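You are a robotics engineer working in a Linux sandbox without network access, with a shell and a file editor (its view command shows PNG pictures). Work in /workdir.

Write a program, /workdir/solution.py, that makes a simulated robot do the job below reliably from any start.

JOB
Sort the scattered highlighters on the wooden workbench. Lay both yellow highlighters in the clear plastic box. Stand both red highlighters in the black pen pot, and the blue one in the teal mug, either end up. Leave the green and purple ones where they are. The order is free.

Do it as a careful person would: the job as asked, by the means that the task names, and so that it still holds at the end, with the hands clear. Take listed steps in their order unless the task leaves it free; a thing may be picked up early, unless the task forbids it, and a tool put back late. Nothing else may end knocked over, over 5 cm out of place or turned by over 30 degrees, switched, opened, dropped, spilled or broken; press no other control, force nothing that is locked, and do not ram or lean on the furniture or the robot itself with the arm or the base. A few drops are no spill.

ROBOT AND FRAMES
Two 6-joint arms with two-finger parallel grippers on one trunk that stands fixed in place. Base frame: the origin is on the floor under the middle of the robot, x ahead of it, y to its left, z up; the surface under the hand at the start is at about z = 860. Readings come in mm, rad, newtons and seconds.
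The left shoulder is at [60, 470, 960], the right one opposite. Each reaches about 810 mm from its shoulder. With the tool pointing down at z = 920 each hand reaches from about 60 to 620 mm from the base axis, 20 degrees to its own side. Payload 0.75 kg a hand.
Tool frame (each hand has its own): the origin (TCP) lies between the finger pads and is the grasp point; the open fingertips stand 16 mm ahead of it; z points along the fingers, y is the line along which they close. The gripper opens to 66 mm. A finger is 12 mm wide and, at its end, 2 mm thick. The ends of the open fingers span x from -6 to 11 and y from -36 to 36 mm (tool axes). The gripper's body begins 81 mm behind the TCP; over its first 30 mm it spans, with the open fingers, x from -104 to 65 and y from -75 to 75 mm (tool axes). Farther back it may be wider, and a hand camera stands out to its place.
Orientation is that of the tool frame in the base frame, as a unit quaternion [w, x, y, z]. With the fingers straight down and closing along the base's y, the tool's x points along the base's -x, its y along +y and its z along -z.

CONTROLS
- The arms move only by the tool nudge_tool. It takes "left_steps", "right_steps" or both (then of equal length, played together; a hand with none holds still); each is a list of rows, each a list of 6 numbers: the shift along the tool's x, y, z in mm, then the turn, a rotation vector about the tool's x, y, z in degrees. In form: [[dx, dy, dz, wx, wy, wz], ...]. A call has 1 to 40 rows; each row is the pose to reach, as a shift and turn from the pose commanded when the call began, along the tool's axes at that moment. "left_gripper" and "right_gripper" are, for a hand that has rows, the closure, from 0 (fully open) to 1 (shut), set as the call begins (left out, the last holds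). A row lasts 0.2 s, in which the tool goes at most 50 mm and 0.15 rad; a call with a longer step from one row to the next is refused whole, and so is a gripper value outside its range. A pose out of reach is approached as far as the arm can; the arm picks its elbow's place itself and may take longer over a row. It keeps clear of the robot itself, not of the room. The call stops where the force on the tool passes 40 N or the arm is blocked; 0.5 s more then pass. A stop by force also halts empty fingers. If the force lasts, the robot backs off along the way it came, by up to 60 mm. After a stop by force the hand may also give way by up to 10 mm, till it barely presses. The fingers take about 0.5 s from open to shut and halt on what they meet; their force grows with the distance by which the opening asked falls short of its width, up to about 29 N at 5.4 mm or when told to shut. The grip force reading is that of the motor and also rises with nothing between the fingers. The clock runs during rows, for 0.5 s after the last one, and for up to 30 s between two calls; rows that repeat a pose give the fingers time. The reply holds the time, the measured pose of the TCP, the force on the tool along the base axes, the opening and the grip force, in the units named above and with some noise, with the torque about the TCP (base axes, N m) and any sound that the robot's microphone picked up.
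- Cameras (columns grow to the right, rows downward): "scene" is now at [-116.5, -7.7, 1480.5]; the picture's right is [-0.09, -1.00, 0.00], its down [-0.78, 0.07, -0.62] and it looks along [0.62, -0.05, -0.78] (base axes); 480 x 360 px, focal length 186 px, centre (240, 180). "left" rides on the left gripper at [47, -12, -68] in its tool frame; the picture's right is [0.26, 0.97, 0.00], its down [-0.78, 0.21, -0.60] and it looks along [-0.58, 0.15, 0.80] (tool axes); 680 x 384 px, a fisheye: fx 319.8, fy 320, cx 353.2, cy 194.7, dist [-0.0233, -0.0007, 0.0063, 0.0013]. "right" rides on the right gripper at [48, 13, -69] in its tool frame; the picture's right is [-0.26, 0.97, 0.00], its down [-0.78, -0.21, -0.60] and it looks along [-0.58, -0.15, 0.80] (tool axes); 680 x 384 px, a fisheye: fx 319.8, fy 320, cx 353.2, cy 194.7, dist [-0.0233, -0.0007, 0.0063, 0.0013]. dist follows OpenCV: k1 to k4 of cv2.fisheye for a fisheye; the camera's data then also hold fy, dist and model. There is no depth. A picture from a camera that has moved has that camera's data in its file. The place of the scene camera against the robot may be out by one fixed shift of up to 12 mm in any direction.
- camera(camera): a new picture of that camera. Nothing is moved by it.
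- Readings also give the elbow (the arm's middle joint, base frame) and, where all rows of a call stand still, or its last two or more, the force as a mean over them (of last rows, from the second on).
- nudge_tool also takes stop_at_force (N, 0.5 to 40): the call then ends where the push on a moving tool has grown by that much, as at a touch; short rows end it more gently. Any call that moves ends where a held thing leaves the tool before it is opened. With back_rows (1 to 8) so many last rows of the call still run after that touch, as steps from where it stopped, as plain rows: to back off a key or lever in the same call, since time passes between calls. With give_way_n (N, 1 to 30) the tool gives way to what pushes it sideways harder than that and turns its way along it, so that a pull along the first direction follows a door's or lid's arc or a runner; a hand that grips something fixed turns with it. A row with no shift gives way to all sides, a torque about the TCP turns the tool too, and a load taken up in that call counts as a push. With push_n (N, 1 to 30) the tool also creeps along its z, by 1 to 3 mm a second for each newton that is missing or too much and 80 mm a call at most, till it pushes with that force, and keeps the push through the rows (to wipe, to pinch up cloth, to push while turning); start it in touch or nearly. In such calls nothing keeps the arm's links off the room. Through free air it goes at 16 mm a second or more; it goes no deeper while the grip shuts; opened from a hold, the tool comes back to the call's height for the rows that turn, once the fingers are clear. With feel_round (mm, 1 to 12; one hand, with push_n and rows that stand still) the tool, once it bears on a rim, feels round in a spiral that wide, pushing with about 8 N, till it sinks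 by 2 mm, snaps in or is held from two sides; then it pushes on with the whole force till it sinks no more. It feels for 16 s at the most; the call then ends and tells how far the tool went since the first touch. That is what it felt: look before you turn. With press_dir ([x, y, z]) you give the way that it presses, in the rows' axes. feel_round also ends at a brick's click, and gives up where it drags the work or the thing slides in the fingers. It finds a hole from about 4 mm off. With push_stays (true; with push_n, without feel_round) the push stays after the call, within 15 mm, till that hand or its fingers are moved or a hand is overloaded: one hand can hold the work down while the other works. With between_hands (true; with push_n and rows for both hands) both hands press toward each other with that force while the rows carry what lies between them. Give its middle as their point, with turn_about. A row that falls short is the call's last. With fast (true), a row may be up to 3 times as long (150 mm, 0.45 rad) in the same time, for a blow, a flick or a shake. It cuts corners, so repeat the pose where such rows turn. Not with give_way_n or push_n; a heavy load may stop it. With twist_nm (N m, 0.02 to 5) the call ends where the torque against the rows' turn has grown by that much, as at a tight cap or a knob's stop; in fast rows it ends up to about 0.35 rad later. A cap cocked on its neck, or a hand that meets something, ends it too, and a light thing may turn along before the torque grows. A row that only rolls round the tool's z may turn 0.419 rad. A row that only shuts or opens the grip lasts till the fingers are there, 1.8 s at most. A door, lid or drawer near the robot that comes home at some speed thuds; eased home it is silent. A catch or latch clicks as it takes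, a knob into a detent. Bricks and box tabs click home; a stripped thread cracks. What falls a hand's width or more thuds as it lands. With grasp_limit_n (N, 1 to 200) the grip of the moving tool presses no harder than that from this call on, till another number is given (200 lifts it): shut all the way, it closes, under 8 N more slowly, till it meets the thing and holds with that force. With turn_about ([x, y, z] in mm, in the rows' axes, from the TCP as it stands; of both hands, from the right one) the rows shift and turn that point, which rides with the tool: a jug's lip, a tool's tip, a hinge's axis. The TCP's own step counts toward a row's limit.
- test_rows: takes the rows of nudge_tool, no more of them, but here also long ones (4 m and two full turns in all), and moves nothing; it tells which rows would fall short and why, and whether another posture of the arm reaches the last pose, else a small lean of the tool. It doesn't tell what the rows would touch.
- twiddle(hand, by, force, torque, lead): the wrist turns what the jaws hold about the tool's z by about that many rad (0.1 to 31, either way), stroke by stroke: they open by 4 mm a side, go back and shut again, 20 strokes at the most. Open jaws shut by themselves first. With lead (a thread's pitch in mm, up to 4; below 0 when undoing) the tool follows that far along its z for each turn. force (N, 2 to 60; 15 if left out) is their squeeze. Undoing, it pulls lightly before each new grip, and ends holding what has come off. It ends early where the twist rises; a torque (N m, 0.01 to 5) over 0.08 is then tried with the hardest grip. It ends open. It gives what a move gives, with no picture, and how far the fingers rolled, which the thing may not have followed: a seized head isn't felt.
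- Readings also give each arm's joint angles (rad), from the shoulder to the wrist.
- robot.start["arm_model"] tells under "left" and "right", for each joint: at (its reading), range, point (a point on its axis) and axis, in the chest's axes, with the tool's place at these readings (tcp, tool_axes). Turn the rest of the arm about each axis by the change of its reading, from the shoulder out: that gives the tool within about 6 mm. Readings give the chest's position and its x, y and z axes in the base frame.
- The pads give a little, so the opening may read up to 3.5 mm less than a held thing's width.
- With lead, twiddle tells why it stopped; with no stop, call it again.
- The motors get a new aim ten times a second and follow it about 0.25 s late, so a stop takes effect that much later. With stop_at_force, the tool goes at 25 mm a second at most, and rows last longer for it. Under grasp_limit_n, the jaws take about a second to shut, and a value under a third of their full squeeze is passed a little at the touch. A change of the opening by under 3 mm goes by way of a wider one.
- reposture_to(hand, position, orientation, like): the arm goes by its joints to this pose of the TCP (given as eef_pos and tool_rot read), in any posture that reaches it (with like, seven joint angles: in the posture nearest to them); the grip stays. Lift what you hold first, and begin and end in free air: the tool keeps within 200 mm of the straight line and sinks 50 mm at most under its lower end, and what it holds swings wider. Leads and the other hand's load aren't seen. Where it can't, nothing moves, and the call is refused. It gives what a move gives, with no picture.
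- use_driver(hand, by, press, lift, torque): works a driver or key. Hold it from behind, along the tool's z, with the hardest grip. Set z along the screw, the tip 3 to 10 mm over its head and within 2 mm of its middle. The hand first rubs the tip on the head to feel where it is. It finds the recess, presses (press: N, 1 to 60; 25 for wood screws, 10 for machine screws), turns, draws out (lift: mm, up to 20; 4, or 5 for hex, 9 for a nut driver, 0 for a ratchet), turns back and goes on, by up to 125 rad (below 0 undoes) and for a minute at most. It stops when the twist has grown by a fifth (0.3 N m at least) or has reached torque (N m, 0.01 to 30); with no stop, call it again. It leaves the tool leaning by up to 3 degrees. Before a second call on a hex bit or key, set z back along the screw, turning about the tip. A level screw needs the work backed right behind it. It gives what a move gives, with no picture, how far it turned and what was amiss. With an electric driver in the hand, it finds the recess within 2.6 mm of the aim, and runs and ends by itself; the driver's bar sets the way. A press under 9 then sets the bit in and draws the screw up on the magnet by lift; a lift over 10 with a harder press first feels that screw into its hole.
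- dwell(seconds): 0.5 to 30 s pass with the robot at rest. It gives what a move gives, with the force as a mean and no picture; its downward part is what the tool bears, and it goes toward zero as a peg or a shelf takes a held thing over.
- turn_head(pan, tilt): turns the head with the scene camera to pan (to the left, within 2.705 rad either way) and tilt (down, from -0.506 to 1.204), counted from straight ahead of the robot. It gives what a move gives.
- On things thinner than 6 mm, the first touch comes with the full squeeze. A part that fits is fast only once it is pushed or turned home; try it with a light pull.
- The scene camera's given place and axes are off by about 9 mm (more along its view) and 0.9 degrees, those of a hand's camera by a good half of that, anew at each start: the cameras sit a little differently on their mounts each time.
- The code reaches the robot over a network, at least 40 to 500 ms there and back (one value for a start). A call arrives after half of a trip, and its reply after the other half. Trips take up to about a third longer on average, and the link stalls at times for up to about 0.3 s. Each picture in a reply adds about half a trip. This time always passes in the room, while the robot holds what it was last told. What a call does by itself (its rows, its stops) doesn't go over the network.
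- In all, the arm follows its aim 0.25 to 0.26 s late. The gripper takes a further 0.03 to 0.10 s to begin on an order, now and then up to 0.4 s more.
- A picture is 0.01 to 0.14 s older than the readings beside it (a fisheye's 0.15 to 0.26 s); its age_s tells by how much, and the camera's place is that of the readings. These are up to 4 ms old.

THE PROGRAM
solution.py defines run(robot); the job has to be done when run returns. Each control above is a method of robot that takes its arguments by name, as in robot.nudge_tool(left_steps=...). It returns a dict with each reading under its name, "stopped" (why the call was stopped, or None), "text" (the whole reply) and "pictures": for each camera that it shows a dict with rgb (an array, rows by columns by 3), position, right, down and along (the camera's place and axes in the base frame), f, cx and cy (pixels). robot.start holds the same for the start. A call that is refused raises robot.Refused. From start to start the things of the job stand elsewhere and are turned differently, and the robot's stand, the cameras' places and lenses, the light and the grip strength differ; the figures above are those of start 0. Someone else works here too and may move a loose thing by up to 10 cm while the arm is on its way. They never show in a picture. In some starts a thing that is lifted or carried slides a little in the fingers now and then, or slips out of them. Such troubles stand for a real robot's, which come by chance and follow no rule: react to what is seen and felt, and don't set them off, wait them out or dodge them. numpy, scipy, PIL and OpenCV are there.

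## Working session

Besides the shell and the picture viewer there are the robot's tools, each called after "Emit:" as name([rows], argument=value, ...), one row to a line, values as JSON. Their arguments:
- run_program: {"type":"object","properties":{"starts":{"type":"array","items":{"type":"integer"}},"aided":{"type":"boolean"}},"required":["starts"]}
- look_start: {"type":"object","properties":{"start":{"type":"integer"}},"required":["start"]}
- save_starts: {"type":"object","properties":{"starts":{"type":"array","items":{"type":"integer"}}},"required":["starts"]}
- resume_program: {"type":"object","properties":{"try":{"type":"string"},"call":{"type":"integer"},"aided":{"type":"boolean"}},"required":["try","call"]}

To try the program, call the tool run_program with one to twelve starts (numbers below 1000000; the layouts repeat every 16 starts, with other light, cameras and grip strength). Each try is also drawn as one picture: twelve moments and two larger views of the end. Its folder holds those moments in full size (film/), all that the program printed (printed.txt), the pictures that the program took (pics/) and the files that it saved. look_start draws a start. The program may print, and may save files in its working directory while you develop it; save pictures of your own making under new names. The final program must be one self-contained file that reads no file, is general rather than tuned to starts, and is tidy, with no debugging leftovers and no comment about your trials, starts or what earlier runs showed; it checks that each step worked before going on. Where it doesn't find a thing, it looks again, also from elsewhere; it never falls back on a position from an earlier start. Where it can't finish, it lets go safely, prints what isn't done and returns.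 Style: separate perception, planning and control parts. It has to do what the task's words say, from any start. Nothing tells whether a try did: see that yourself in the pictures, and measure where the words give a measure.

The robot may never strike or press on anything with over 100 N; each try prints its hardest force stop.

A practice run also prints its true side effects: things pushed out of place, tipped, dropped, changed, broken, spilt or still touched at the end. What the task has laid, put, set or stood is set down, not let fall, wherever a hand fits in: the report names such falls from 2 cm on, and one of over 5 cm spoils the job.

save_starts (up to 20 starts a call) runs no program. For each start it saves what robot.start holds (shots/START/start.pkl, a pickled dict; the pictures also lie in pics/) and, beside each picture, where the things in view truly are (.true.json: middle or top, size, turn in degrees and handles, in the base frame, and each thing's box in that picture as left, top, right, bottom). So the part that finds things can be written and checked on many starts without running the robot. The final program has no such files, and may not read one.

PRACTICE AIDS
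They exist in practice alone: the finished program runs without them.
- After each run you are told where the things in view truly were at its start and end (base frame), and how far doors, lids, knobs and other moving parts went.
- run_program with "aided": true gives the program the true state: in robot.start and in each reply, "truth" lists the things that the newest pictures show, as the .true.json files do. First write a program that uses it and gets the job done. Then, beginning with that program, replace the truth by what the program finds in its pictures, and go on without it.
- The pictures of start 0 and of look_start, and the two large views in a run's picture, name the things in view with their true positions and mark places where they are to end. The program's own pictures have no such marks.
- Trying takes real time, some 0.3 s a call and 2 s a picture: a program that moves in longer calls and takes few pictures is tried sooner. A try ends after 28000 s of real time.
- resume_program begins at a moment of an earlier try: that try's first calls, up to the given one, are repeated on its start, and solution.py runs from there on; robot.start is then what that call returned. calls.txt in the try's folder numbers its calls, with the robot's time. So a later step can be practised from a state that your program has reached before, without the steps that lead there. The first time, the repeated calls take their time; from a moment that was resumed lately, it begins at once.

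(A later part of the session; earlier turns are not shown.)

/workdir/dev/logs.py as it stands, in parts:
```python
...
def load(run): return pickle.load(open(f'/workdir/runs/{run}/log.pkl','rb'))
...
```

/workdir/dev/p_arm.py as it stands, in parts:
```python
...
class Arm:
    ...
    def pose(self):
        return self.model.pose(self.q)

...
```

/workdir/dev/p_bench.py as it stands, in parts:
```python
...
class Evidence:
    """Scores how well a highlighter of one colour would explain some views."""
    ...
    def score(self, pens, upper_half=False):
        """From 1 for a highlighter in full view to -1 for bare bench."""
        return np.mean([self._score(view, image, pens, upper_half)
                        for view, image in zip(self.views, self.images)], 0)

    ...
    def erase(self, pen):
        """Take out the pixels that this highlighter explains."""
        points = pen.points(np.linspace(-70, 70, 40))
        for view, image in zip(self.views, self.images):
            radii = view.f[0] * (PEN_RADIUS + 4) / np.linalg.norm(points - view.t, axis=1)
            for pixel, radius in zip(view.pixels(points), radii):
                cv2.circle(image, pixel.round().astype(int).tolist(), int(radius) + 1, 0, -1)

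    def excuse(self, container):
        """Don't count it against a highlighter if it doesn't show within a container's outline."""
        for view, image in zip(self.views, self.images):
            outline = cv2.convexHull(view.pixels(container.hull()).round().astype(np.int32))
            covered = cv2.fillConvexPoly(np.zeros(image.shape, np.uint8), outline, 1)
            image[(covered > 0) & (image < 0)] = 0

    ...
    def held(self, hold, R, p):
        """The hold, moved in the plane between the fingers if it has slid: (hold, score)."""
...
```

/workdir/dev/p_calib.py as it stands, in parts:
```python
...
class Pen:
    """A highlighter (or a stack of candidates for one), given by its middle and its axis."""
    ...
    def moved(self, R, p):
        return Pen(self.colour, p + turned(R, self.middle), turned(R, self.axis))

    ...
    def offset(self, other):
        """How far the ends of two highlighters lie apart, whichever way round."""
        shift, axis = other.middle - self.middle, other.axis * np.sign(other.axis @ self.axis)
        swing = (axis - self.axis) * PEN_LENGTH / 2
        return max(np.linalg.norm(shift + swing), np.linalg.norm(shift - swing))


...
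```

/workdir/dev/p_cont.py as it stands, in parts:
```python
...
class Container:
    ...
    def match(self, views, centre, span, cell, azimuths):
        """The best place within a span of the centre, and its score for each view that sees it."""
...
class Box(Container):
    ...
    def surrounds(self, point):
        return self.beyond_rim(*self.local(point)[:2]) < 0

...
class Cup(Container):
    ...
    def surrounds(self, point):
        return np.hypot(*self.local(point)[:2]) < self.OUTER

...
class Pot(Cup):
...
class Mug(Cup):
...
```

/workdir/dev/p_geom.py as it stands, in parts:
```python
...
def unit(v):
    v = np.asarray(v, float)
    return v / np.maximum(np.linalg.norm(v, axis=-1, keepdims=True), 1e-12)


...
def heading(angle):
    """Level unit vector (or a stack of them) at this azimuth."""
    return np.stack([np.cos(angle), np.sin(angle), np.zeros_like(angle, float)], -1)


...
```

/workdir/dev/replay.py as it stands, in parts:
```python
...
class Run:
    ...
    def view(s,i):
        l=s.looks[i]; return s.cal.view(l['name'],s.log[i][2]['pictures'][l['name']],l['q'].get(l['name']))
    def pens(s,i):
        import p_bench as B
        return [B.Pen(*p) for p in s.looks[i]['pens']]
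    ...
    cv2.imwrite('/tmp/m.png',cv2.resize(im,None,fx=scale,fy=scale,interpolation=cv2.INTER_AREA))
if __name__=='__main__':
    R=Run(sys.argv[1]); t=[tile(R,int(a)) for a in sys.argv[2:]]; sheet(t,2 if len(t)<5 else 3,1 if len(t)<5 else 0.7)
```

Emit:
run_program(starts=[1,2,3,4,5,6], aided=true)

```text
start 1: the program ran to its end; ended at 397 s after 212 calls; force stops 0; side effects: none; picture: runs/007_start1/film.png
truly, at the start (base frame, mm): highlighter middle [376.0, -16.0, 867.0], turned 5.0 degrees; plastic box middle [538.0, -6.0, 893.0], turned -90.0 degrees; highlighter middle [303.0, -26.0, 867.0], turned 5.0 degrees; highlighter middle [344.0, 174.0, 867.0], turned -5.0 degrees; pen pot middle [569.0, 132.0, 909.0], turned 132.0 degrees; highlighter middle [425.0, 164.0, 867.0], turned 5.0 degrees; highlighter middle [420.0, -176.0, 867.0], turned -10.0 degrees; mug middle [514.0, -232.0, 907.0], turned 3.0 degrees; highlighter cap middle [296.0, 29.0, 870.0], turned 5.0 degrees; highlighter cap middle [373.0, 40.0, 870.0], turned 5.0 degrees; highlighter cap middle [347.0, 230.0, 870.0], turned -5.0 degrees; highlighter cap middle [427.0, -121.0, 870.0], turned -10.0 degrees; highlighter cap middle [423.0, 220.0, 870.0], turned 5.0 degrees; highlighter middle [531.0, -19.0, 871.0], turned -102.0 degrees; highlighter cap middle [585.0, -28.0, 874.0], turned -102.0 degrees
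truly, at the end (base frame, mm): highlighter middle [529.0, 14.0, 871.0], turned 83.0 degrees; plastic box middle [538.0, -6.0, 893.0], turned -90.0 degrees; highlighter middle [529.0, -3.0, 871.0], turned -95.0 degrees; highlighter middle [552.0, 131.0, 928.0], turned 166.0 degrees; pen pot middle [569.0, 132.0, 909.0], turned 132.0 degrees; highlighter middle [588.0, 135.0, 928.0], turned -42.0 degrees; highlighter middle [500.0, -248.0, 931.0], turned -51.0 degrees; mug middle [514.0, -232.0, 907.0], turned 3.0 degrees; highlighter cap middle [498.0, -249.0, 987.0], turned -51.0 degrees; highlighter cap middle [552.0, 133.0, 984.0], turned 166.0 degrees
Trying again: the red highlighter has slid in the fingers
Trying again: the red highlighter has slid in the fingers
{'yellow': 0, 'red': 0, 'blue': 0}

start 2: the program ran to its end; ended at 379 s after 210 calls; force stops 0; side effects: none; picture: runs/007_start2/film.png
truly, at the start (base frame, mm): highlighter middle [376.0, -66.0, 867.0], turned 5.0 degrees; plastic box middle [556.0, -87.0, 893.0], turned -84.0 degrees; highlighter middle [303.0, -76.0, 867.0], turned 5.0 degrees; highlighter middle [344.0, 124.0, 867.0], turned -5.0 degrees; pen pot middle [523.0, 161.0, 909.0], turned -55.0 degrees; highlighter middle [425.0, 114.0, 867.0], turned 5.0 degrees; highlighter middle [420.0, -226.0, 867.0], turned -10.0 degrees; mug middle [690.0, -227.0, 907.0], turned -170.0 degrees; highlighter cap middle [296.0, -21.0, 870.0], turned 5.0 degrees; highlighter cap middle [427.0, -171.0, 870.0], turned -10.0 degrees; highlighter cap middle [347.0, 180.0, 870.0], turned -5.0 degrees; highlighter cap middle [373.0, -10.0, 870.0], turned 5.0 degrees; highlighter cap middle [423.0, 170.0, 870.0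], turned 5.0 degrees; highlighter middle [550.0, -101.0, 871.0], turned -97.0 degrees; highlighter cap middle [605.0, -105.0, 874.0], turned -97.0 degrees
truly, at the end (base frame, mm): highlighter middle [551.0, -66.0, 871.0], turned -103.0 degrees; plastic box middle [556.0, -87.0, 893.0], turned -84.0 degrees; highlighter middle [550.0, -81.0, 871.0], turned -106.0 degrees; highlighter middle [510.0, 164.0, 944.0], turned 164.0 degrees; pen pot middle [523.0, 161.0, 909.0], turned -54.0 degrees; highlighter middle [544.0, 160.0, 928.0], turned -71.0 degrees; highlighter middle [695.0, -245.0, 944.0], turned -158.0 degrees; mug middle [690.0, -227.0, 907.0], turned -170.0 degrees; highlighter cap middle [554.0, 156.0, 983.0], turned -71.0 degrees; highlighter cap middle [510.0, 162.0, 888.0], turned 164.0 degrees
Trying again: something is under the fingers
{'yellow': 0, 'red': 0, 'blue': 0}

start 3: the program ran to its end; ended at 363 s after 190 calls; force stops 0; side effects: none; picture: runs/007_start3/film.png
truly, at the start (base frame, mm): highlighter middle [376.0, -16.0, 867.0], turned 5.0 degrees; plastic box middle [557.0, 29.0, 893.0], turned -102.0 degrees; highlighter middle [303.0, -26.0, 867.0], turned 5.0 degrees; highlighter middle [344.0, 174.0, 867.0], turned -5.0 degrees; pen pot middle [603.0, 179.0, 909.0], turned 152.0 degrees; highlighter middle [425.0, 164.0, 867.0], turned 5.0 degrees; highlighter middle [420.0, -176.0, 867.0], turned -10.0 degrees; mug middle [626.0, -169.0, 907.0], turned 65.0 degrees; highlighter cap middle [296.0, 29.0, 870.0], turned 5.0 degrees; highlighter cap middle [373.0, 40.0, 870.0], turned 5.0 degrees; highlighter cap middle [347.0, 230.0, 870.0], turned -5.0 degrees; highlighter cap middle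 [427.0, -121.0, 870.0], turned -10.0 degrees; highlighter cap middle [423.0, 220.0, 870.0], turned 5.0 degrees; highlighter middle [547.0, 17.0, 871.0], turned -115.0 degrees; highlighter cap middle [598.0, -3.0, 874.0], turned -115.0 degrees
truly, at the end (base frame, mm): highlighter middle [572.0, 73.0, 871.0], turned 79.0 degrees; plastic box middle [557.0, 29.0, 893.0], turned -102.0 degrees; highlighter middle [564.0, 35.0, 880.0], turned 102.0 degrees; highlighter middle [601.0, 162.0, 928.0], turned 168.0 degrees; pen pot middle [603.0, 179.0, 909.0], turned 152.0 degrees; highlighter middle [624.0, 185.0, 928.0], turned -39.0 degrees; highlighter middle [616.0, -199.0, 931.0], turned -64.0 degrees; mug middle [626.0, -169.0, 907.0], turned 65.0 degrees; highlighter cap middle [614.0, -200.0, 987.0], turned -64.0 degrees; highlighter cap middle [601.0, 164.0, 984.0], turned 168.0 degrees
{'yellow': 0, 'red': 0, 'blue': 0}

start 4: the program ran to its end; ended at 445 s after 201 calls; force stops 0; side effects: none; picture: runs/007_start4/film.png
truly, at the start (base frame, mm): highlighter middle [376.0, -66.0, 867.0], turned 5.0 degrees; plastic box middle [553.0, -45.0, 893.0], turned -91.0 degrees; highlighter middle [303.0, -76.0, 867.0], turned 5.0 degrees; highlighter middle [344.0, 124.0, 867.0], turned -5.0 degrees; pen pot middle [530.0, 226.0, 909.0], turned -109.0 degrees; highlighter middle [425.0, 114.0, 867.0], turned 5.0 degrees; highlighter middle [420.0, -226.0, 867.0], turned -10.0 degrees; mug middle [574.0, -370.0, 907.0], turned -164.0 degrees; highlighter cap middle [347.0, 180.0, 870.0], turned -5.0 degrees; highlighter cap middle [296.0, -21.0, 870.0], turned 5.0 degrees; highlighter cap middle [427.0, -171.0, 870.0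], turned -10.0 degrees; highlighter cap middle [373.0, -10.0, 870.0], turned 5.0 degrees; highlighter cap middle [423.0, 170.0, 870.0], turned 5.0 degrees; highlighter middle [545.0, -58.0, 871.0], turned -103.0 degrees; highlighter cap middle [600.0, -68.0, 874.0], turned -103.0 degrees
truly, at the end (base frame, mm): highlighter middle [565.0, -23.0, 871.0], turned 74.0 degrees; plastic box middle [553.0, -42.0, 893.0], turned -91.0 degrees; highlighter middle [544.0, -39.0, 871.0], turned -103.0 degrees; highlighter middle [516.0, 236.0, 928.0], turned 141.0 degrees; pen pot middle [530.0, 226.0, 909.0], turned -109.0 degrees; highlighter middle [533.0, 202.0, 928.0], turned -129.0 degrees; highlighter middle [602.0, -372.0, 947.0], turned -144.0 degrees; mug middle [574.0, -370.0, 907.0], turned -164.0 degrees; highlighter cap middle [518.0, 237.0, 984.0], turned 141.0 degrees; highlighter cap middle [534.0, 194.0, 983.0], turned -129.0 degrees
Trying again: the red highlighter has slid in the fingers
Trying again: the red highlighter has slid in the fingers
{'yellow': 0, 'red': 0, 'blue': 0}

start 5: the program ran to its end; ended at 421 s after 198 calls; force stops 0; side effects: none; picture: runs/007_start5/film.png
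truly, at the start (base frame, mm): highlighter middle [376.0, -16.0, 867.0], turned 5.0 degrees; plastic box middle [558.0, -7.0, 893.0], turned 92.0 degrees; highlighter middle [303.0, -26.0, 867.0], turned 5.0 degrees; highlighter middle [344.0, 174.0, 867.0], turned -5.0 degrees; pen pot middle [609.0, 209.0, 909.0], turned -178.0 degrees; highlighter middle [425.0, 164.0, 867.0], turned 5.0 degrees; highlighter middle [420.0, -176.0, 867.0], turned -10.0 degrees; mug middle [635.0, -223.0, 907.0], turned 90.0 degrees; highlighter cap middle [296.0, 29.0, 870.0], turned 5.0 degrees; highlighter cap middle [373.0, 40.0, 870.0], turned 5.0 degrees; highlighter cap middle [347.0, 230.0, 870.0], turned -5.0 degrees; highlighter cap middle [423.0, 220.0, 870.0], turned 5.0 degrees; highlighter cap middle [427.0, -121.0, 870.0], turned -10.0 degrees; highlighter cap middle [510.0, 14.0, 874.0], turned 80.0 degrees; highlighter middle [565.0, 7.0, 871.0], turned 80.0 degrees
truly, at the end (base frame, mm): highlighter middle [564.0, -27.0, 871.0], turned 75.0 degrees; plastic box middle [558.0, -7.0, 893.0], turned 92.0 degrees; highlighter middle [545.0, 19.0, 882.0], turned 69.0 degrees; highlighter middle [592.0, 200.0, 928.0], turned 158.0 degrees; pen pot middle [609.0, 209.0, 909.0], turned -178.0 degrees; highlighter middle [631.0, 209.0, 928.0], turned -50.0 degrees; highlighter middle [640.0, -236.0, 931.0], turned -76.0 degrees; mug middle [635.0, -223.0, 907.0], turned 90.0 degrees; highlighter cap middle [593.0, 202.0, 984.0], turned 158.0 degrees
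Trying again: the red highlighter has slid in the fingers
{'yellow': 0, 'red': 0, 'blue': 0}

start 6: the program ran to its end; ended at 369 s after 186 calls; force stops 0; side effects: none; picture: runs/007_start6/film.png
truly, at the start (base frame, mm): highlighter middle [376.0, -66.0, 867.0], turned 5.0 degrees; plastic box middle [525.0, -40.0, 893.0], turned -86.0 degrees; highlighter middle [303.0, -76.0, 867.0], turned 5.0 degrees; highlighter middle [344.0, 124.0, 867.0], turned -5.0 degrees; pen pot middle [542.0, 139.0, 909.0], turned 5.0 degrees; highlighter middle [425.0, 114.0, 867.0], turned 5.0 degrees; highlighter middle [420.0, -226.0, 867.0], turned -10.0 degrees; mug middle [536.0, -285.0, 907.0], turned 136.0 degrees; highlighter cap middle [296.0, -21.0, 870.0], turned 5.0 degrees; highlighter cap middle [373.0, -10.0, 870.0], turned 5.0 degrees; highlighter cap middle [427.0, -171.0, 870.0], turned -10.0 degrees; highlighter cap middle [347.0, 180.0, 870.0], turned -5.0 degrees; highlighter cap middle [423.0, 170.0, 870.0], turned 5.0 degrees; highlighter middle [518.0, -54.0, 871.0], turned -99.0 degrees; highlighter cap middle [574.0, -60.0, 874.0], turned -99.0 degrees
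truly, at the end (base frame, mm): plastic box middle [524.0, -40.0, 893.0], turned -86.0 degrees; highlighter middle [534.0, -46.0, 871.0], turned -96.0 degrees; pen pot middle [542.0, 139.0, 909.0], turned 5.0 degrees; highlighter middle [564.0, 141.0, 928.0], turned -30.0 degrees; highlighter middle [547.0, -295.0, 931.0], turned -82.0 degrees; mug middle [536.0, -285.0, 907.0], turned 136.0 degrees; highlighter cap middle [545.0, -295.0, 987.0], turned -82.0 degrees; highlighter cap middle [525.0, 151.0, 984.0], turned 162.0 degrees; highlighter cap middle [575.0, 139.0, 983.0], turned -30.0 degrees
{'yellow': 0, 'red': 0, 'blue': 0}
```

```bash
cd /workdir/runs && for s in 1 2 3 4 5 6; do echo "== $s"; awk '/  pic /{p=$2} /held|TROUBLE|MOVED|SEARCH|^place|^plan/{print p, $0}' 007_start$s/notes.txt | awk '{ if ($2=="held") printf "  [%s h %s %s]", $1,$4,$NF; else if ($2=="plan") printf "\n%s %s %s %s", $3, $7,$8,$10 ; else if ($2=="place") printf " P%s", $4; else printf " %s",$0}' | cut -c1-330; echo; done
```

```text
== 1

yellow right 3.74 -0.96, P2.72  [62 h 0.64 3.3]  [65 h 0.59 1.74]  [68 h 0.43 7.04]
red left 1.94 0.47, P1.83  [93 h 0.38 7.72] 93 TROUBLE the red highlighter has slid in the fingers 15.0 P1.76  [99 h 0.46 2.13]  [102 h 0.4 1.43]  [105 h 0.35 1.45]
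blue right 0.42 0.38, P0.14  [126 h 0.6 4.2]  [129 h 0.62 8.99]  [132 h 0.39 5.01] 138     MOVED mug [502.5, -230.5, 0.0]
yellow right 5.03 0.94, P4.63  [161 h 0.45 2.67]  [164 h 0.41 1.38]  [167 h 0.05 0.69]
red left 1.58 0.25, P1.43  [192 h 0.25 7.61] 192 TROUBLE the red highlighter has slid in the fingers 14.7 P1.4  [198 h 0.44 6.33]  [201 h 0.32 2.01]  [204 h 0.2 0.27]

== 2

yellow right 1.01 0.58, P0.5  [63 h 0.56 1.75]  [66 h 0.5 3.46]  [69 h 0.36 1.98]
red left 3.2 0.45, 83 TROUBLE something is under the fingers 38.0
blue right 0.19 0.38, P0.14  [107 h 0.18 4.51]  [110 h 0.17 6.86]  [113 h 0.19 2.97]
yellow right 3.13 0.62, P2.69  [137 h 0.46 1.53]  [140 h 0.41 0.25]  [143 h 0.14 0.49]
red left 3.3 -0.8, P1.76  [167 h 0.69 2.71]  [170 h 0.69 2.37]  [173 h 0.7 4.5]
red left 0.45 0.11, P0.26  [196 h 0.37 1.94]  [199 h 0.25 1.59]  [202 h 0.25 3.13]

== 3

yellow left 5.0 0.15, P4.8  [63 h 0.38 5.07]  [66 h 0.36 4.54]  [69 h 0.34 3.84]
red left 2.01 0.83, P1.79  [90 h 0.45 4.67]  [93 h 0.41 4.7]  [96 h 0.35 5.06]
blue right 0.15 0.28, P0.14  [117 h 0.57 3.76]  [120 h 0.52 3.5]  [123 h 0.26 1.42]
yellow left 5.18 0.75, P4.77  [148 h 0.38 2.65]  [151 h 0.35 3.01]  [154 h 0.34 6.43]
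red left 1.6 0.38, P1.49  [176 h 0.7 6.73]  [179 h 0.72 6.31]  [182 h 0.66 5.12] 188     MOVED mug [619.0, -183.5, 0.0]

== 4

yellow right 2.21 0.05, P1.48  [59 h 0.53 2.61]  [62 h 0.52 2.04]  [65 h 0.17 2.07]
red left 4.41 0.29, P1.95  [87 h 0.64 0.89]  [90 h 0.67 0.85]  [93 h 0.62 6.05]
blue right 0.15 0.34, P0.14  [114 h 0.68 6.02]  [117 h 0.63 5.85]  [120 h 0.39 3.56] 126     MOVED mug [599.0, -374.5, 0.0]
yellow right 3.23 0.95, P3.25  [147 h 0.44 1.9]  [150 h 0.43 1.94]  [153 h 0.07 0.99]
red left 0.26 0.43, P0.15  [175 h 0.55 9.95] 175 TROUBLE the red highlighter has slid in the fingers 15.1 P0.14  [182 h 0.74 7.23] 182 TROUBLE the red highlighter has slid in the fingers 15.1 P0.14  [187 h 0.72 1.87]  [190 h 0.7 0.77]  [193 h 0.61 0.91] 199     MOVED mug [587.5, -373.5, 0.0]

== 5

yellow left 4.04 0.27, P2.73  [64 h 0.37 4.1]  [67 h 0.31 0.3]  [70 h 0.35 4.72]
red left 2.06 -0.37, P1.76  [90 h 0.73 0.33]  [93 h 0.71 3.31]  [96 h 0.71 4.92]
blue right 0.16 0.74, P0.14  [119 h 0.59 2.97]  [122 h 0.58 7.41]  [125 h 0.33 10.34]
yellow right 7.26 0.24, P5.3  [150 h 0.37 0.69]  [153 h 0.32 4.81]  [156 h 0.19 5.54]
red left 1.16 0.21, P1.11  [178 h 0.35 9.1] 178 TROUBLE the red highlighter has slid in the fingers 14.8 P1.05  [184 h 0.5 1.28]  [187 h 0.47 4.04]  [190 h 0.27 4.34]

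== 6

yellow right 2.38 -0.28, P1.09  [59 h 0.59 1.45]  [62 h 0.62 2.24]  [65 h 0.4 3.13]
red left 1.99 0.27, P1.98  [87 h 0.37 5.38]  [90 h 0.32 5.56]  [93 h 0.24 5.9]
blue right 0.16 0.46, P0.14  [114 h 0.57 3.67]  [117 h 0.59 4.51]  [120 h 0.34 5.56]
yellow right 4.15 -0.78, P3.96  [143 h 0.44 3.61]  [146 h 0.36 10.24]  [149 h 0.12 0.47]
red left 1.27 0.12, P1.18  [172 h 0.69 5.0]  [175 h 0.65 5.36]  [178 h 0.52 6.19]
```

```bash
cd /workdir/runs && for s in 1 2 3 4 5 6; do grep "touch\|eased\|  grip" 007_start$s/notes.txt | python -c "
import sys,re
o=''
for l in sys.stdin:
    n=[float(x) for x in re.findall(r'-?\d+\.?\d*',l)]
    if 'touch' in l: o+=f' t({n[3]:.1f},{n[4]:.0f}N)'
    elif 'eased' in l: o+=f' e({n[0]:.0f},{n[1]:.0f},{n[2]:.1f},{n[3]:.0f}N)'
    else: o+=f' g{n[2]:.1f} w{n[3]}\n'
print(o)"; done
```

```text
 t(0.6,4N) t(0.5,8N) e(-1,2,3.7,-12N) g4.3 w11.6
 t(0.2,0N) t(-1.9,-2N) t(-2.9,-0N) e(3,1,-0.1,-12N) g1.0 w15.0
 t(0.9,7N) e(2,0,2.8,-7N) g3.2 w14.7
 t(-0.9,0N) t(-0.9,-3N) t(-1.3,4N) e(-1,1,-0.7,-10N) g-0.3 w12.0
 t(-1.6,1N) t(-2.9,-0N) t(-3.0,8N) e(3,-1,-1.0,-14N) g-0.6 w14.7

 t(0.3,4N) t(0.1,2N) t(0.0,4N) e(1,1,0.2,-11N) g0.2 w12.0
 t(4.6,5N) e(1,-4,12.8,-7N) t(2.0,11N) e(0,0,2.6,-15N) g2.9 w11.6
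 t(0.0,5N) e(1,-1,-0.1,-15N) g0.9 w11.9
 t(0.8,-0N) t(0.8,3N) t(0.8,9N) e(0,1,2.0,-16N) g3.0 w14.9
 t(-0.5,0N) t(-2.2,2N) t(-2.3,10N) e(1,0,0.0,-10N) g0.3 w11.2

 t(-2.3,1N) t(-2.2,-1N) t(-2.4,5N) e(0,-1,-2.0,-12N) g-1.6 w11.6
 t(-1.7,0N) t(-3.1,6N) e(-0,-0,-2.7,-16N) g-2.5 w14.8
 t(-0.1,6N) e(2,-2,2.2,-10N) g2.6 w14.8
 t(-1.8,-1N) t(-2.9,-3N) t(-3.1,4N) e(1,-2,-2.4,-12N) g-2.0 w11.7
 t(-1.6,0N) t(-3.5,3N) t(-3.6,9N) e(1,1,-2.9,-15N) g-1.8 w15.1

 t(0.1,9N) e(-4,4,0.5,-10N) g0.8 w12.4
 t(0.6,6N) e(1,-1,2.4,-12N) g3.5 w14.7
 t(1.7,12N) e(2,-2,2.3,-16N) g3.4 w11.4
 t(0.3,7N) e(-1,2,0.6,-14N) g1.2 w11.7
 t(-2.7,2N) t(-2.8,10N) e(-0,0,-1.4,-13N) g-0.8 w15.2

 t(-1.4,2N) t(-1.5,0N) t(-1.6,2N) e(1,-2,-1.6,-14N) g-0.8 w11.9
 t(-0.1,7N) e(-1,1,0.1,-14N) g0.1 w15.0
 t(1.7,5N) e(2,0,2.9,-8N) g4.0 w14.9
 t(-1.2,-2N) t(-1.4,2N) t(-1.5,5N) e(0,-1,-1.9,-16N) g-1.0 w11.7
 t(-1.7,-1N) t(-2.3,5N) e(3,-0,-0.4,-18N) g0.3 w14.8

 t(1.5,5N) e(-0,-2,3.2,-12N) g3.6 w11.6
 t(-1.2,-0N) t(-2.4,-7N) t(-3.2,4N) e(1,-1,-2.8,-14N) g-2.2 w14.8
 t(0.4,9N) e(-0,1,0.6,-11N) g1.3 w14.7
 t(0.6,1N) t(0.5,6N) e(1,0,5.4,-2N) g6.0 w14.5
 t(-2.4,-1N) t(-3.2,-2N) t(-3.2,4N) e(0,1,-1.3,-17N) g-0.4 w14.9
```

```bash
cd /workdir/dev && cat > t_held.py <<'EOF'
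from replay import *
from p_bench import *
import re
np.set_printoptions(precision=0,suppress=True)
def true_pen(T,near):
    B=[t for t in T if t['name']=='highlighter']; Cp=[t for t in T if t['name']=='highlighter cap']
    b=min(B,key=lambda t:np.linalg.norm(t['centre']-near),default=None)
    if b is None or np.linalg.norm(b['centre']-near)>40: return None
    c=[t for t in Cp if abs(np.linalg.norm(np.subtract(t['centre'],b['centre']))-56)<3]
    if not c: return None
    u=unit(np.subtract(c[0]['centre'],b['centre'])); return Pen(None,b['centre']+7.75*u,u)
def true_cont(T,k):
    t=[t for t in T if t['name']==['plastic box','pen pot','mug'][k]]
    if not t: return None
    p=np.array(t[0]['centre'][:2]); return p-19*heading(np.radians(t[0]['yaw']))[:2] if k==2 else p
if __name__=='__main__':
  E=[]
  for run in sys.argv[1:]:
    R=Run(run); N=open(f'/workdir/runs/{run}/notes.txt').read().split('\n'); last=None; fresh=False
    for l in N:
        if l.startswith('  pic'): last=int(l.split()[1])
        if l.startswith('place'): fresh=True
        if l.startswith('  held') and fresh:
            fresh=False; n=[float(x) for x in re.findall(r'-?\d+\.?\d*(?:e-?\d+)?',l)]; L=R.looks[last]; side=L['name']
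            hold=Pen(*L['holds'][side]); seen=Pen(hold.colour,hold.middle+n[2:5],hold.axis+n[5:8]); pose=R.models[side].pose(L['q'][side])
            k=['yellow','red','blue'].index(hold.colour); T=R.log[last][2]['truth']+R.log[last-1][2]['truth']
            T=list({(t['name'],tuple(t['centre'])):t for t in T}.values())
            tc=true_cont(T,k); sh=np.r_[L['places'][k][:2]-tc,0]
            tp=true_pen(T,hold.moved(*pose).middle-sh)
            if tp is None: continue
            o=[]
            for h in (hold,seen):
                p=h.moved(*pose); u=tp.axis*np.sign(tp.axis@p.axis); d=p.middle-sh-tp.middle; foot=d+72*(p.axis-u)
                o.append(foot if k else d)
            E.append([k,*[np.hypot(*x[:2]) for x in o],*[abs(x[2]) for x in o]])
            print(run[4:],last,hold.colour[0],*o,round(n[-1]))
  E=np.array(E); np.set_printoptions(precision=1)
  for k in range(3): print(k,'xy prior, seen; z prior, seen',np.sqrt((E[E[:,0]==k,1:]**2).mean(0)),E[E[:,0]==k,1:].max(0))
EOF
python t_held.py 007_start{1,2,3,4,5,6} | tail -40
cat ../runs/007_start*/notes.txt | python -c "
import sys,re,numpy as np
D={}
for l in sys.stdin:
    m=re.match(r'    (plastic box|pen pot|mug) (True|False) (\S+) (\S+) (\S+)',l)
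    if m: D.setdefault(m.group(1,2),[]).append([float(x) for x in m.group(3,4,5)])
np.set_printoptions(precision=2,suppress=True)
for k,v in sorted(D.items()):
    v=np.array(v); far=v[v[:,2]>4.5]
    print(k,len(v),'here',np.percentile(v[:,0],[0,5,25,50]),'far',len(far),far[np.argsort(-far[:,1])[:5]].tolist())
"
```

```text
start1 62 y [ 2.  2. -0.] [3. 1. 1.] 3
start1 93 r [-1. -3.  1.] [ 4. -3. -5.] 8
start1 99 r [ 5. -2. -4.] [ 2. -2. -4.] 2
start1 126 b [-6.  4.  4.] [-7.  2.  2.] 4
start1 161 y [ 0.  1. -0.] [-2.  2. -0.] 3
start1 192 r [-1. -1.  2.] [ 5.  0. -3.] 8
start1 198 r [ 1. -4. -4.] [-0. -1.  2.] 6
start2 63 y [-2.  2. -0.] [-2.  3. -1.] 2
start2 107 b [-6.  2.  6.] [-4.  4.  3.] 5
start2 137 y [-2.  3. -1.] [-2.  2.  0.] 2
start2 167 r [-0. -2. -1.] [-2. -2. -3.] 3
start2 196 r [-1.  2. -0.] [ 1.  3. -1.] 2
start3 63 y [-0. -1. -1.] [-3. -3. -2.] 5
start3 90 r [-2.  0.  1.] [-4. -0. -3.] 5
start3 117 b [-4.  4.  6.] [-5.  3.  3.] 4
start3 148 y [-2. -0. -0.] [ 0.  0. -1.] 3
start3 176 r [3. 3. 1.] [ 5.  1. -5.] 7
start4 59 y [-2.  2. -0.] [ 1.  1. -1.] 3
start4 87 r [-2.  2.  0.] [-2.  3.  1.] 1
start4 114 b [-3.  7.  5.] [-3.  6. -0.] 6
start4 147 y [-1.  0. -1.] [ 0.  0. -2.] 2
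start4 175 r [ 0.  6. -2.] [ 9.  6. -7.] 10
start4 182 r [ 5. -4. -7.] [ 5.  3. -8.] 7
start4 187 r [ 4.  3. -7.] [ 4.  5. -7.] 2
start5 64 y [-1.  2. -2.] [ 3.  1. -1.] 4
start5 90 r [-3.  1.  1.] [-2.  1.  1.] 0
start5 119 b [-6.  0.  5.] [-6.  0.  3.] 3
start5 150 y [-0.  2. -1.] [ 0.  2. -0.] 1
start5 178 r [-2.  0. -0.] [-9. -1. -6.] 9
start5 184 r [-0.  9. -6.] [-0.  8. -7.] 1
start6 59 y [ 3.  4. -1.] [ 2.  3. -1.] 1
start6 87 r [-1. -4. -0.] [-0. -4. -6.] 5
start6 114 b [-0.  2.  1.] [-2. -1.  1.] 4
start6 143 y [ 1.  5. -1.] [-1.  4. -2.] 4
start6 172 r [1. 1. 0.] [-1.  5.  2.] 5
0 xy prior, seen; z prior, seen [2.8 2.9 1.  1.2] [4.6 4.3 2.3 2.1]
1 xy prior, seen; z prior, seen [4.3 5.5 3.2 4.7] [ 8.6 10.3  7.1  7.8]
2 xy prior, seen; z prior, seen [6.2 5.8 4.7 2.2] [7.5 6.7 5.8 3.4]
('mug', 'False') 39 here [0.33 0.34 0.38 0.48] far 4 [[0.49, 0.49, 5.1], [0.43, 0.43, 5.0], [0.35, 0.35, 6.58], [0.33, 0.33, 11.54]]
('mug', 'True') 157 here [0.03 0.09 0.27 0.39] far 48 [[0.4, 0.41, 5.1], [0.4, 0.4, 5.1], [0.37, 0.38, 7.57], [0.38, 0.38, 6.0], [0.37, 0.38, 7.65]]
('pen pot', 'False') 39 here [0.59 0.6  0.65 0.69] far 0 []
('pen pot', 'True') 157 here [0.1  0.24 0.56 0.65] far 18 [[0.37, 0.42, 91.59], [0.33, 0.4, 13.46], [0.28, 0.39, 120.34], [0.17, 0.38, 85.22], [0.32, 0.35, 9.34]]
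('plastic box', 'False') 39 here [0.61 0.61 0.69 0.72] far 0 []
('plastic box', 'True') 157 here [0.19 0.26 0.47 0.64] far 5 [[0.39, 0.41, 44.75], [0.29, 0.33, 45.45], [0.29, 0.33, 44.75], [0.22, 0.31, 45.95], [0.29, 0.3, 44.75]]
```

```bash
cd /workdir/dev && cat > t_gain.py <<'EOF'
from replay import *
from p_bench import *
import re
def conts(L):
    Ks=[Box(),Pot(),Mug()]
    for K,p in zip(Ks,L['places']): K.place=p
    return Ks
def events(run):
    R=Run(run); N=open(f'/workdir/runs/{run}/notes.txt').read().split('\n'); last=None; stage=0
    for l in N:
        if l.startswith('  pic'): last=int(l.split()[1])
        if l.startswith('place'): stage=0
        if l.startswith('  held'):
            L=R.looks[last]; side=L['name']; hold=Pen(*L['holds'][side]); pose=R.models[side].pose(L['q'][side])
            K=conts(L)[['yellow','red','blue'].index(hold.colour)]
            K.contents=[p for p in R.pens(last)[:-1] if K.surrounds(p.middle)]
            yield R,last,stage,hold,pose,K; stage+=1
if __name__=='__main__':
  for run in sys.argv[1:]:
    o=''
    for R,i,stage,hold,pose,K in events(run):
        if stage>1: continue
        res=[]
        for V in ([R.view(i-1),R.view(i)],[R.view(i)]):
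            ev=Evidence(V,hold.colour); ev.excuse(K)
            for p in K.contents: ev.erase(p)
            seen,sc=ev.held(hold,*pose); res.append('%2.0f/%.2f'%(hold.offset(seen),sc-ev.score(hold.moved(*pose)[None])[0]))
        o+=('\n' if stage==0 else '   ')+f'{i} {hold.colour[0]} '+' '.join(res)
    print(run,o)
EOF
python t_gain.py 007_start{1,4,5,6}; python replay.py 007_start1 92 93 191 192
```

```text
007_start1 
62 y  3/0.09  3/0.18   65 y  2/0.05  2/0.10
93 r  8/0.06  6/0.07
99 r  1/0.03  3/0.07   102 r  1/0.03  3/0.07
126 b  4/0.21  0/0.00   129 b  9/0.19  1/0.06
161 y  2/0.05  2/0.09   164 y  1/0.02  1/0.04
192 r  7/0.05  7/0.10
198 r  7/0.10  2/0.04   201 r  7/0.07  0/0.07
007_start4 
59 y  3/0.05  2/0.08   62 y  2/0.02  2/0.04
87 r  1/0.03 11/0.24   90 r  1/0.05  5/0.15
114 b  6/0.21  3/0.11   117 b  4/0.13  3/0.06
147 y  3/0.04  2/0.09   150 y  3/0.03  1/0.05
175 r 10/0.12  5/0.11
182 r  8/0.29  1/0.14
187 r  2/0.02  1/0.02   190 r  1/0.06  1/0.14
007_start5 
64 y  5/0.08  6/0.12   67 y  1/0.00  1/-0.00
90 r  0/0.02  1/0.04   93 r  3/0.07  2/0.08
119 b  3/0.07  2/0.09   122 b  8/0.18  4/0.07
150 y  1/0.01  3/0.05   153 y  5/0.02  5/0.03
178 r  6/0.10  5/0.21
184 r  1/0.07  1/0.14   187 r  4/0.12  2/0.21
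007_start6 
59 y  2/0.03  2/0.05   62 y  2/0.02  2/0.02
87 r  5/0.11  5/0.17   90 r  8/0.11  5/0.18
114 b  3/0.37  4/0.09   117 b  4/0.18  1/0.07
143 y  3/0.07  4/0.07   146 y 10/0.13  3/0.10
172 r  4/0.16  6/0.17   175 r  5/0.22  7/0.12
```

View /tmp/m.png

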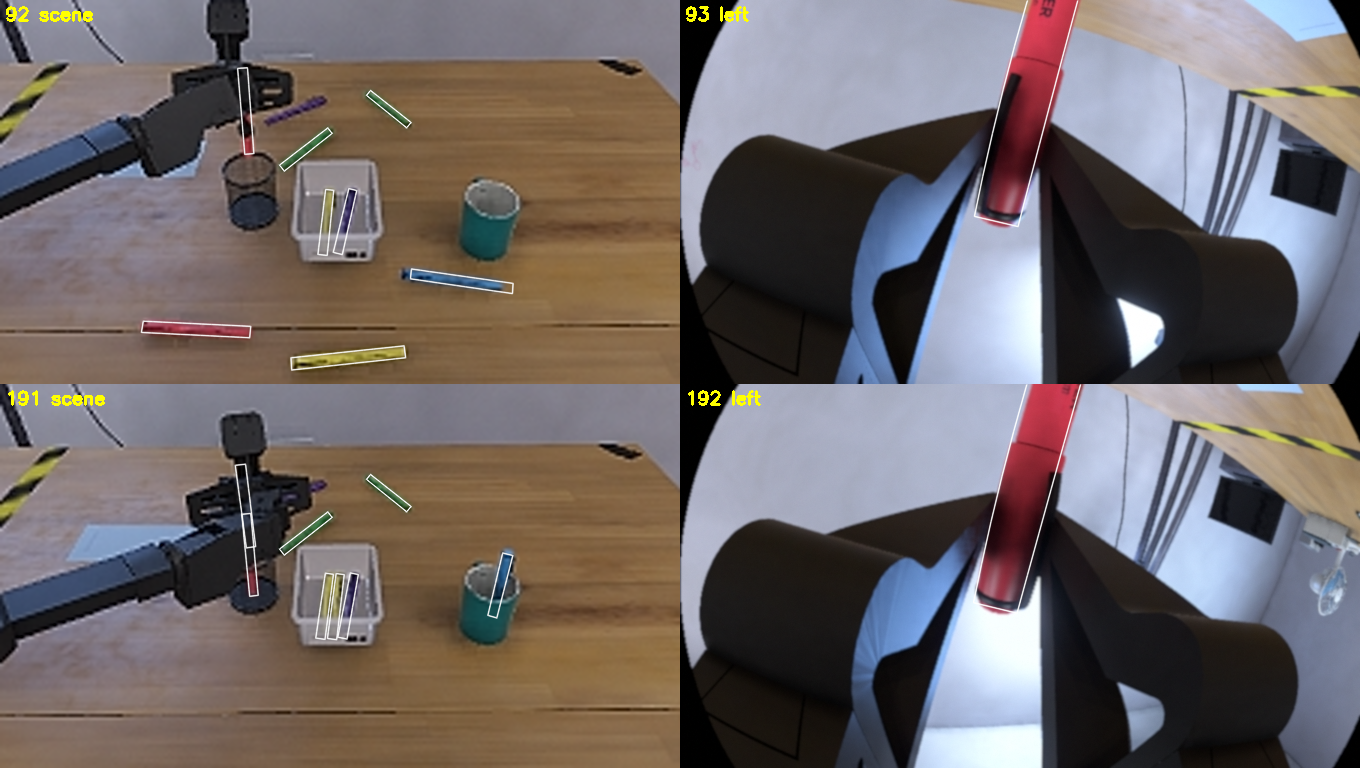

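```bash
cd /workdir/dev && cat > t_j.py <<'EOF'
import sys,pickle,numpy as np
np.set_printoptions(precision=3,suppress=True,linewidth=200)
run,a,b=sys.argv[1],int(sys.argv[2]),int(sys.argv[3])
start,log=pickle.load(open(f'/workdir/runs/{run}/log.pkl','rb'))
for i in range(a,b):
    n,k,r=log[i]
    if n=='nudge_tool':
        s='left' if 'left_steps' in k else 'right'
        print(i,s,len(k[s+'_steps']),np.round(k[s+'_steps'][-1],1),r[s+'_eef_pos'],r[s+'_ft_force'],np.delete(r[s+'_joint angles'],2),r[s+'_gripper_width'],r['stopped'] or '')
EOF
python t_j.py 007_start2 75 87; grep -A1 "^plan red" ../runs/007_start2/notes.txt | head -1; python replay.py 007_start2 78 80 83 84; grep -n "pic 7[6-9]\|pic 8" ../runs/007_start2/notes.txt | tr '\n' ' '
```

```text
75 right 23 [-323.2 -125.1 -191.4   31.4  -14.2 -119.5] [222.7, -371.9, 1104.0] [8.0, 6.2, 7.8] [ 0.562 -0.567  1.943 -0.019  1.733  0.552] 65.6 
78 left 18 [-210.7 -295.7  168.    -6.5    6.2   88.3] [428.9, 78.4, 939.3] [-18.6, 22.2, -4.7] [ 0.852  0.813  0.71  -0.099  1.723 -0.696] 38.0 
81 left 4 [ 0.3  2.2 23.4 -1.6 -1.8 -0.9] [430.6, 80.3, 896.5] [21.2, -25.5, 1.1] [ 0.85   0.801  0.876 -0.105  1.555 -0.675] 38.0 
84 left 5 [-4.3 -4.7 39.   1.3  0.7  1.3] [431.0, 77.9, 881.0] [4.5, -5.9, 6.1] [ 0.848  0.805  0.92  -0.096  1.491 -0.688] 38.0 
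85 left 2 [ -1.2   3.8 -29.5  -1.4  -2.2   0.2] [431.3, 75.4, 889.1] [-4.6, 5.7, -6.0] [ 0.848  0.806  0.888 -0.091  1.517 -0.7  ] 38.0 
plan red [426.67, 117.61, -1.52] left 3.2 [[-0.13, 0.45, 0.05, 48.97, -0.04]]
75:  pic 76 scene 82:  pic 77 scene 88:  pic 79 scene 92:  pic 80 left 94:  pic 82 scene 98:  pic 83 left 103:  pic 86 left 104:  pic 87 scene Traceback (most recent call last):
  File "/workdir/dev/replay.py", line 61, in <module>
    R=Run(sys.argv[1]); t=[tile(R,int(a)) for a in sys.argv[2:]]; sheet(t,2 if len(t)<5 else 3,1 if len(t)<5 else 0.7)
                           ~~~~^^^^^^^^^^
  File "/workdir/dev/replay.py", line 50, in tile
    v=R.view(i); im=R.raw(i).copy(); tf=lambda p:p
  File "/workdir/dev/replay.py", line 40, in view
    l=s.looks[i]; return s.cal.view(l['name'],s.log[i][2]['pictures'][l['name']],l['q'].get(l['name']))
      ~~~~~~~^^^
KeyError: 78
```

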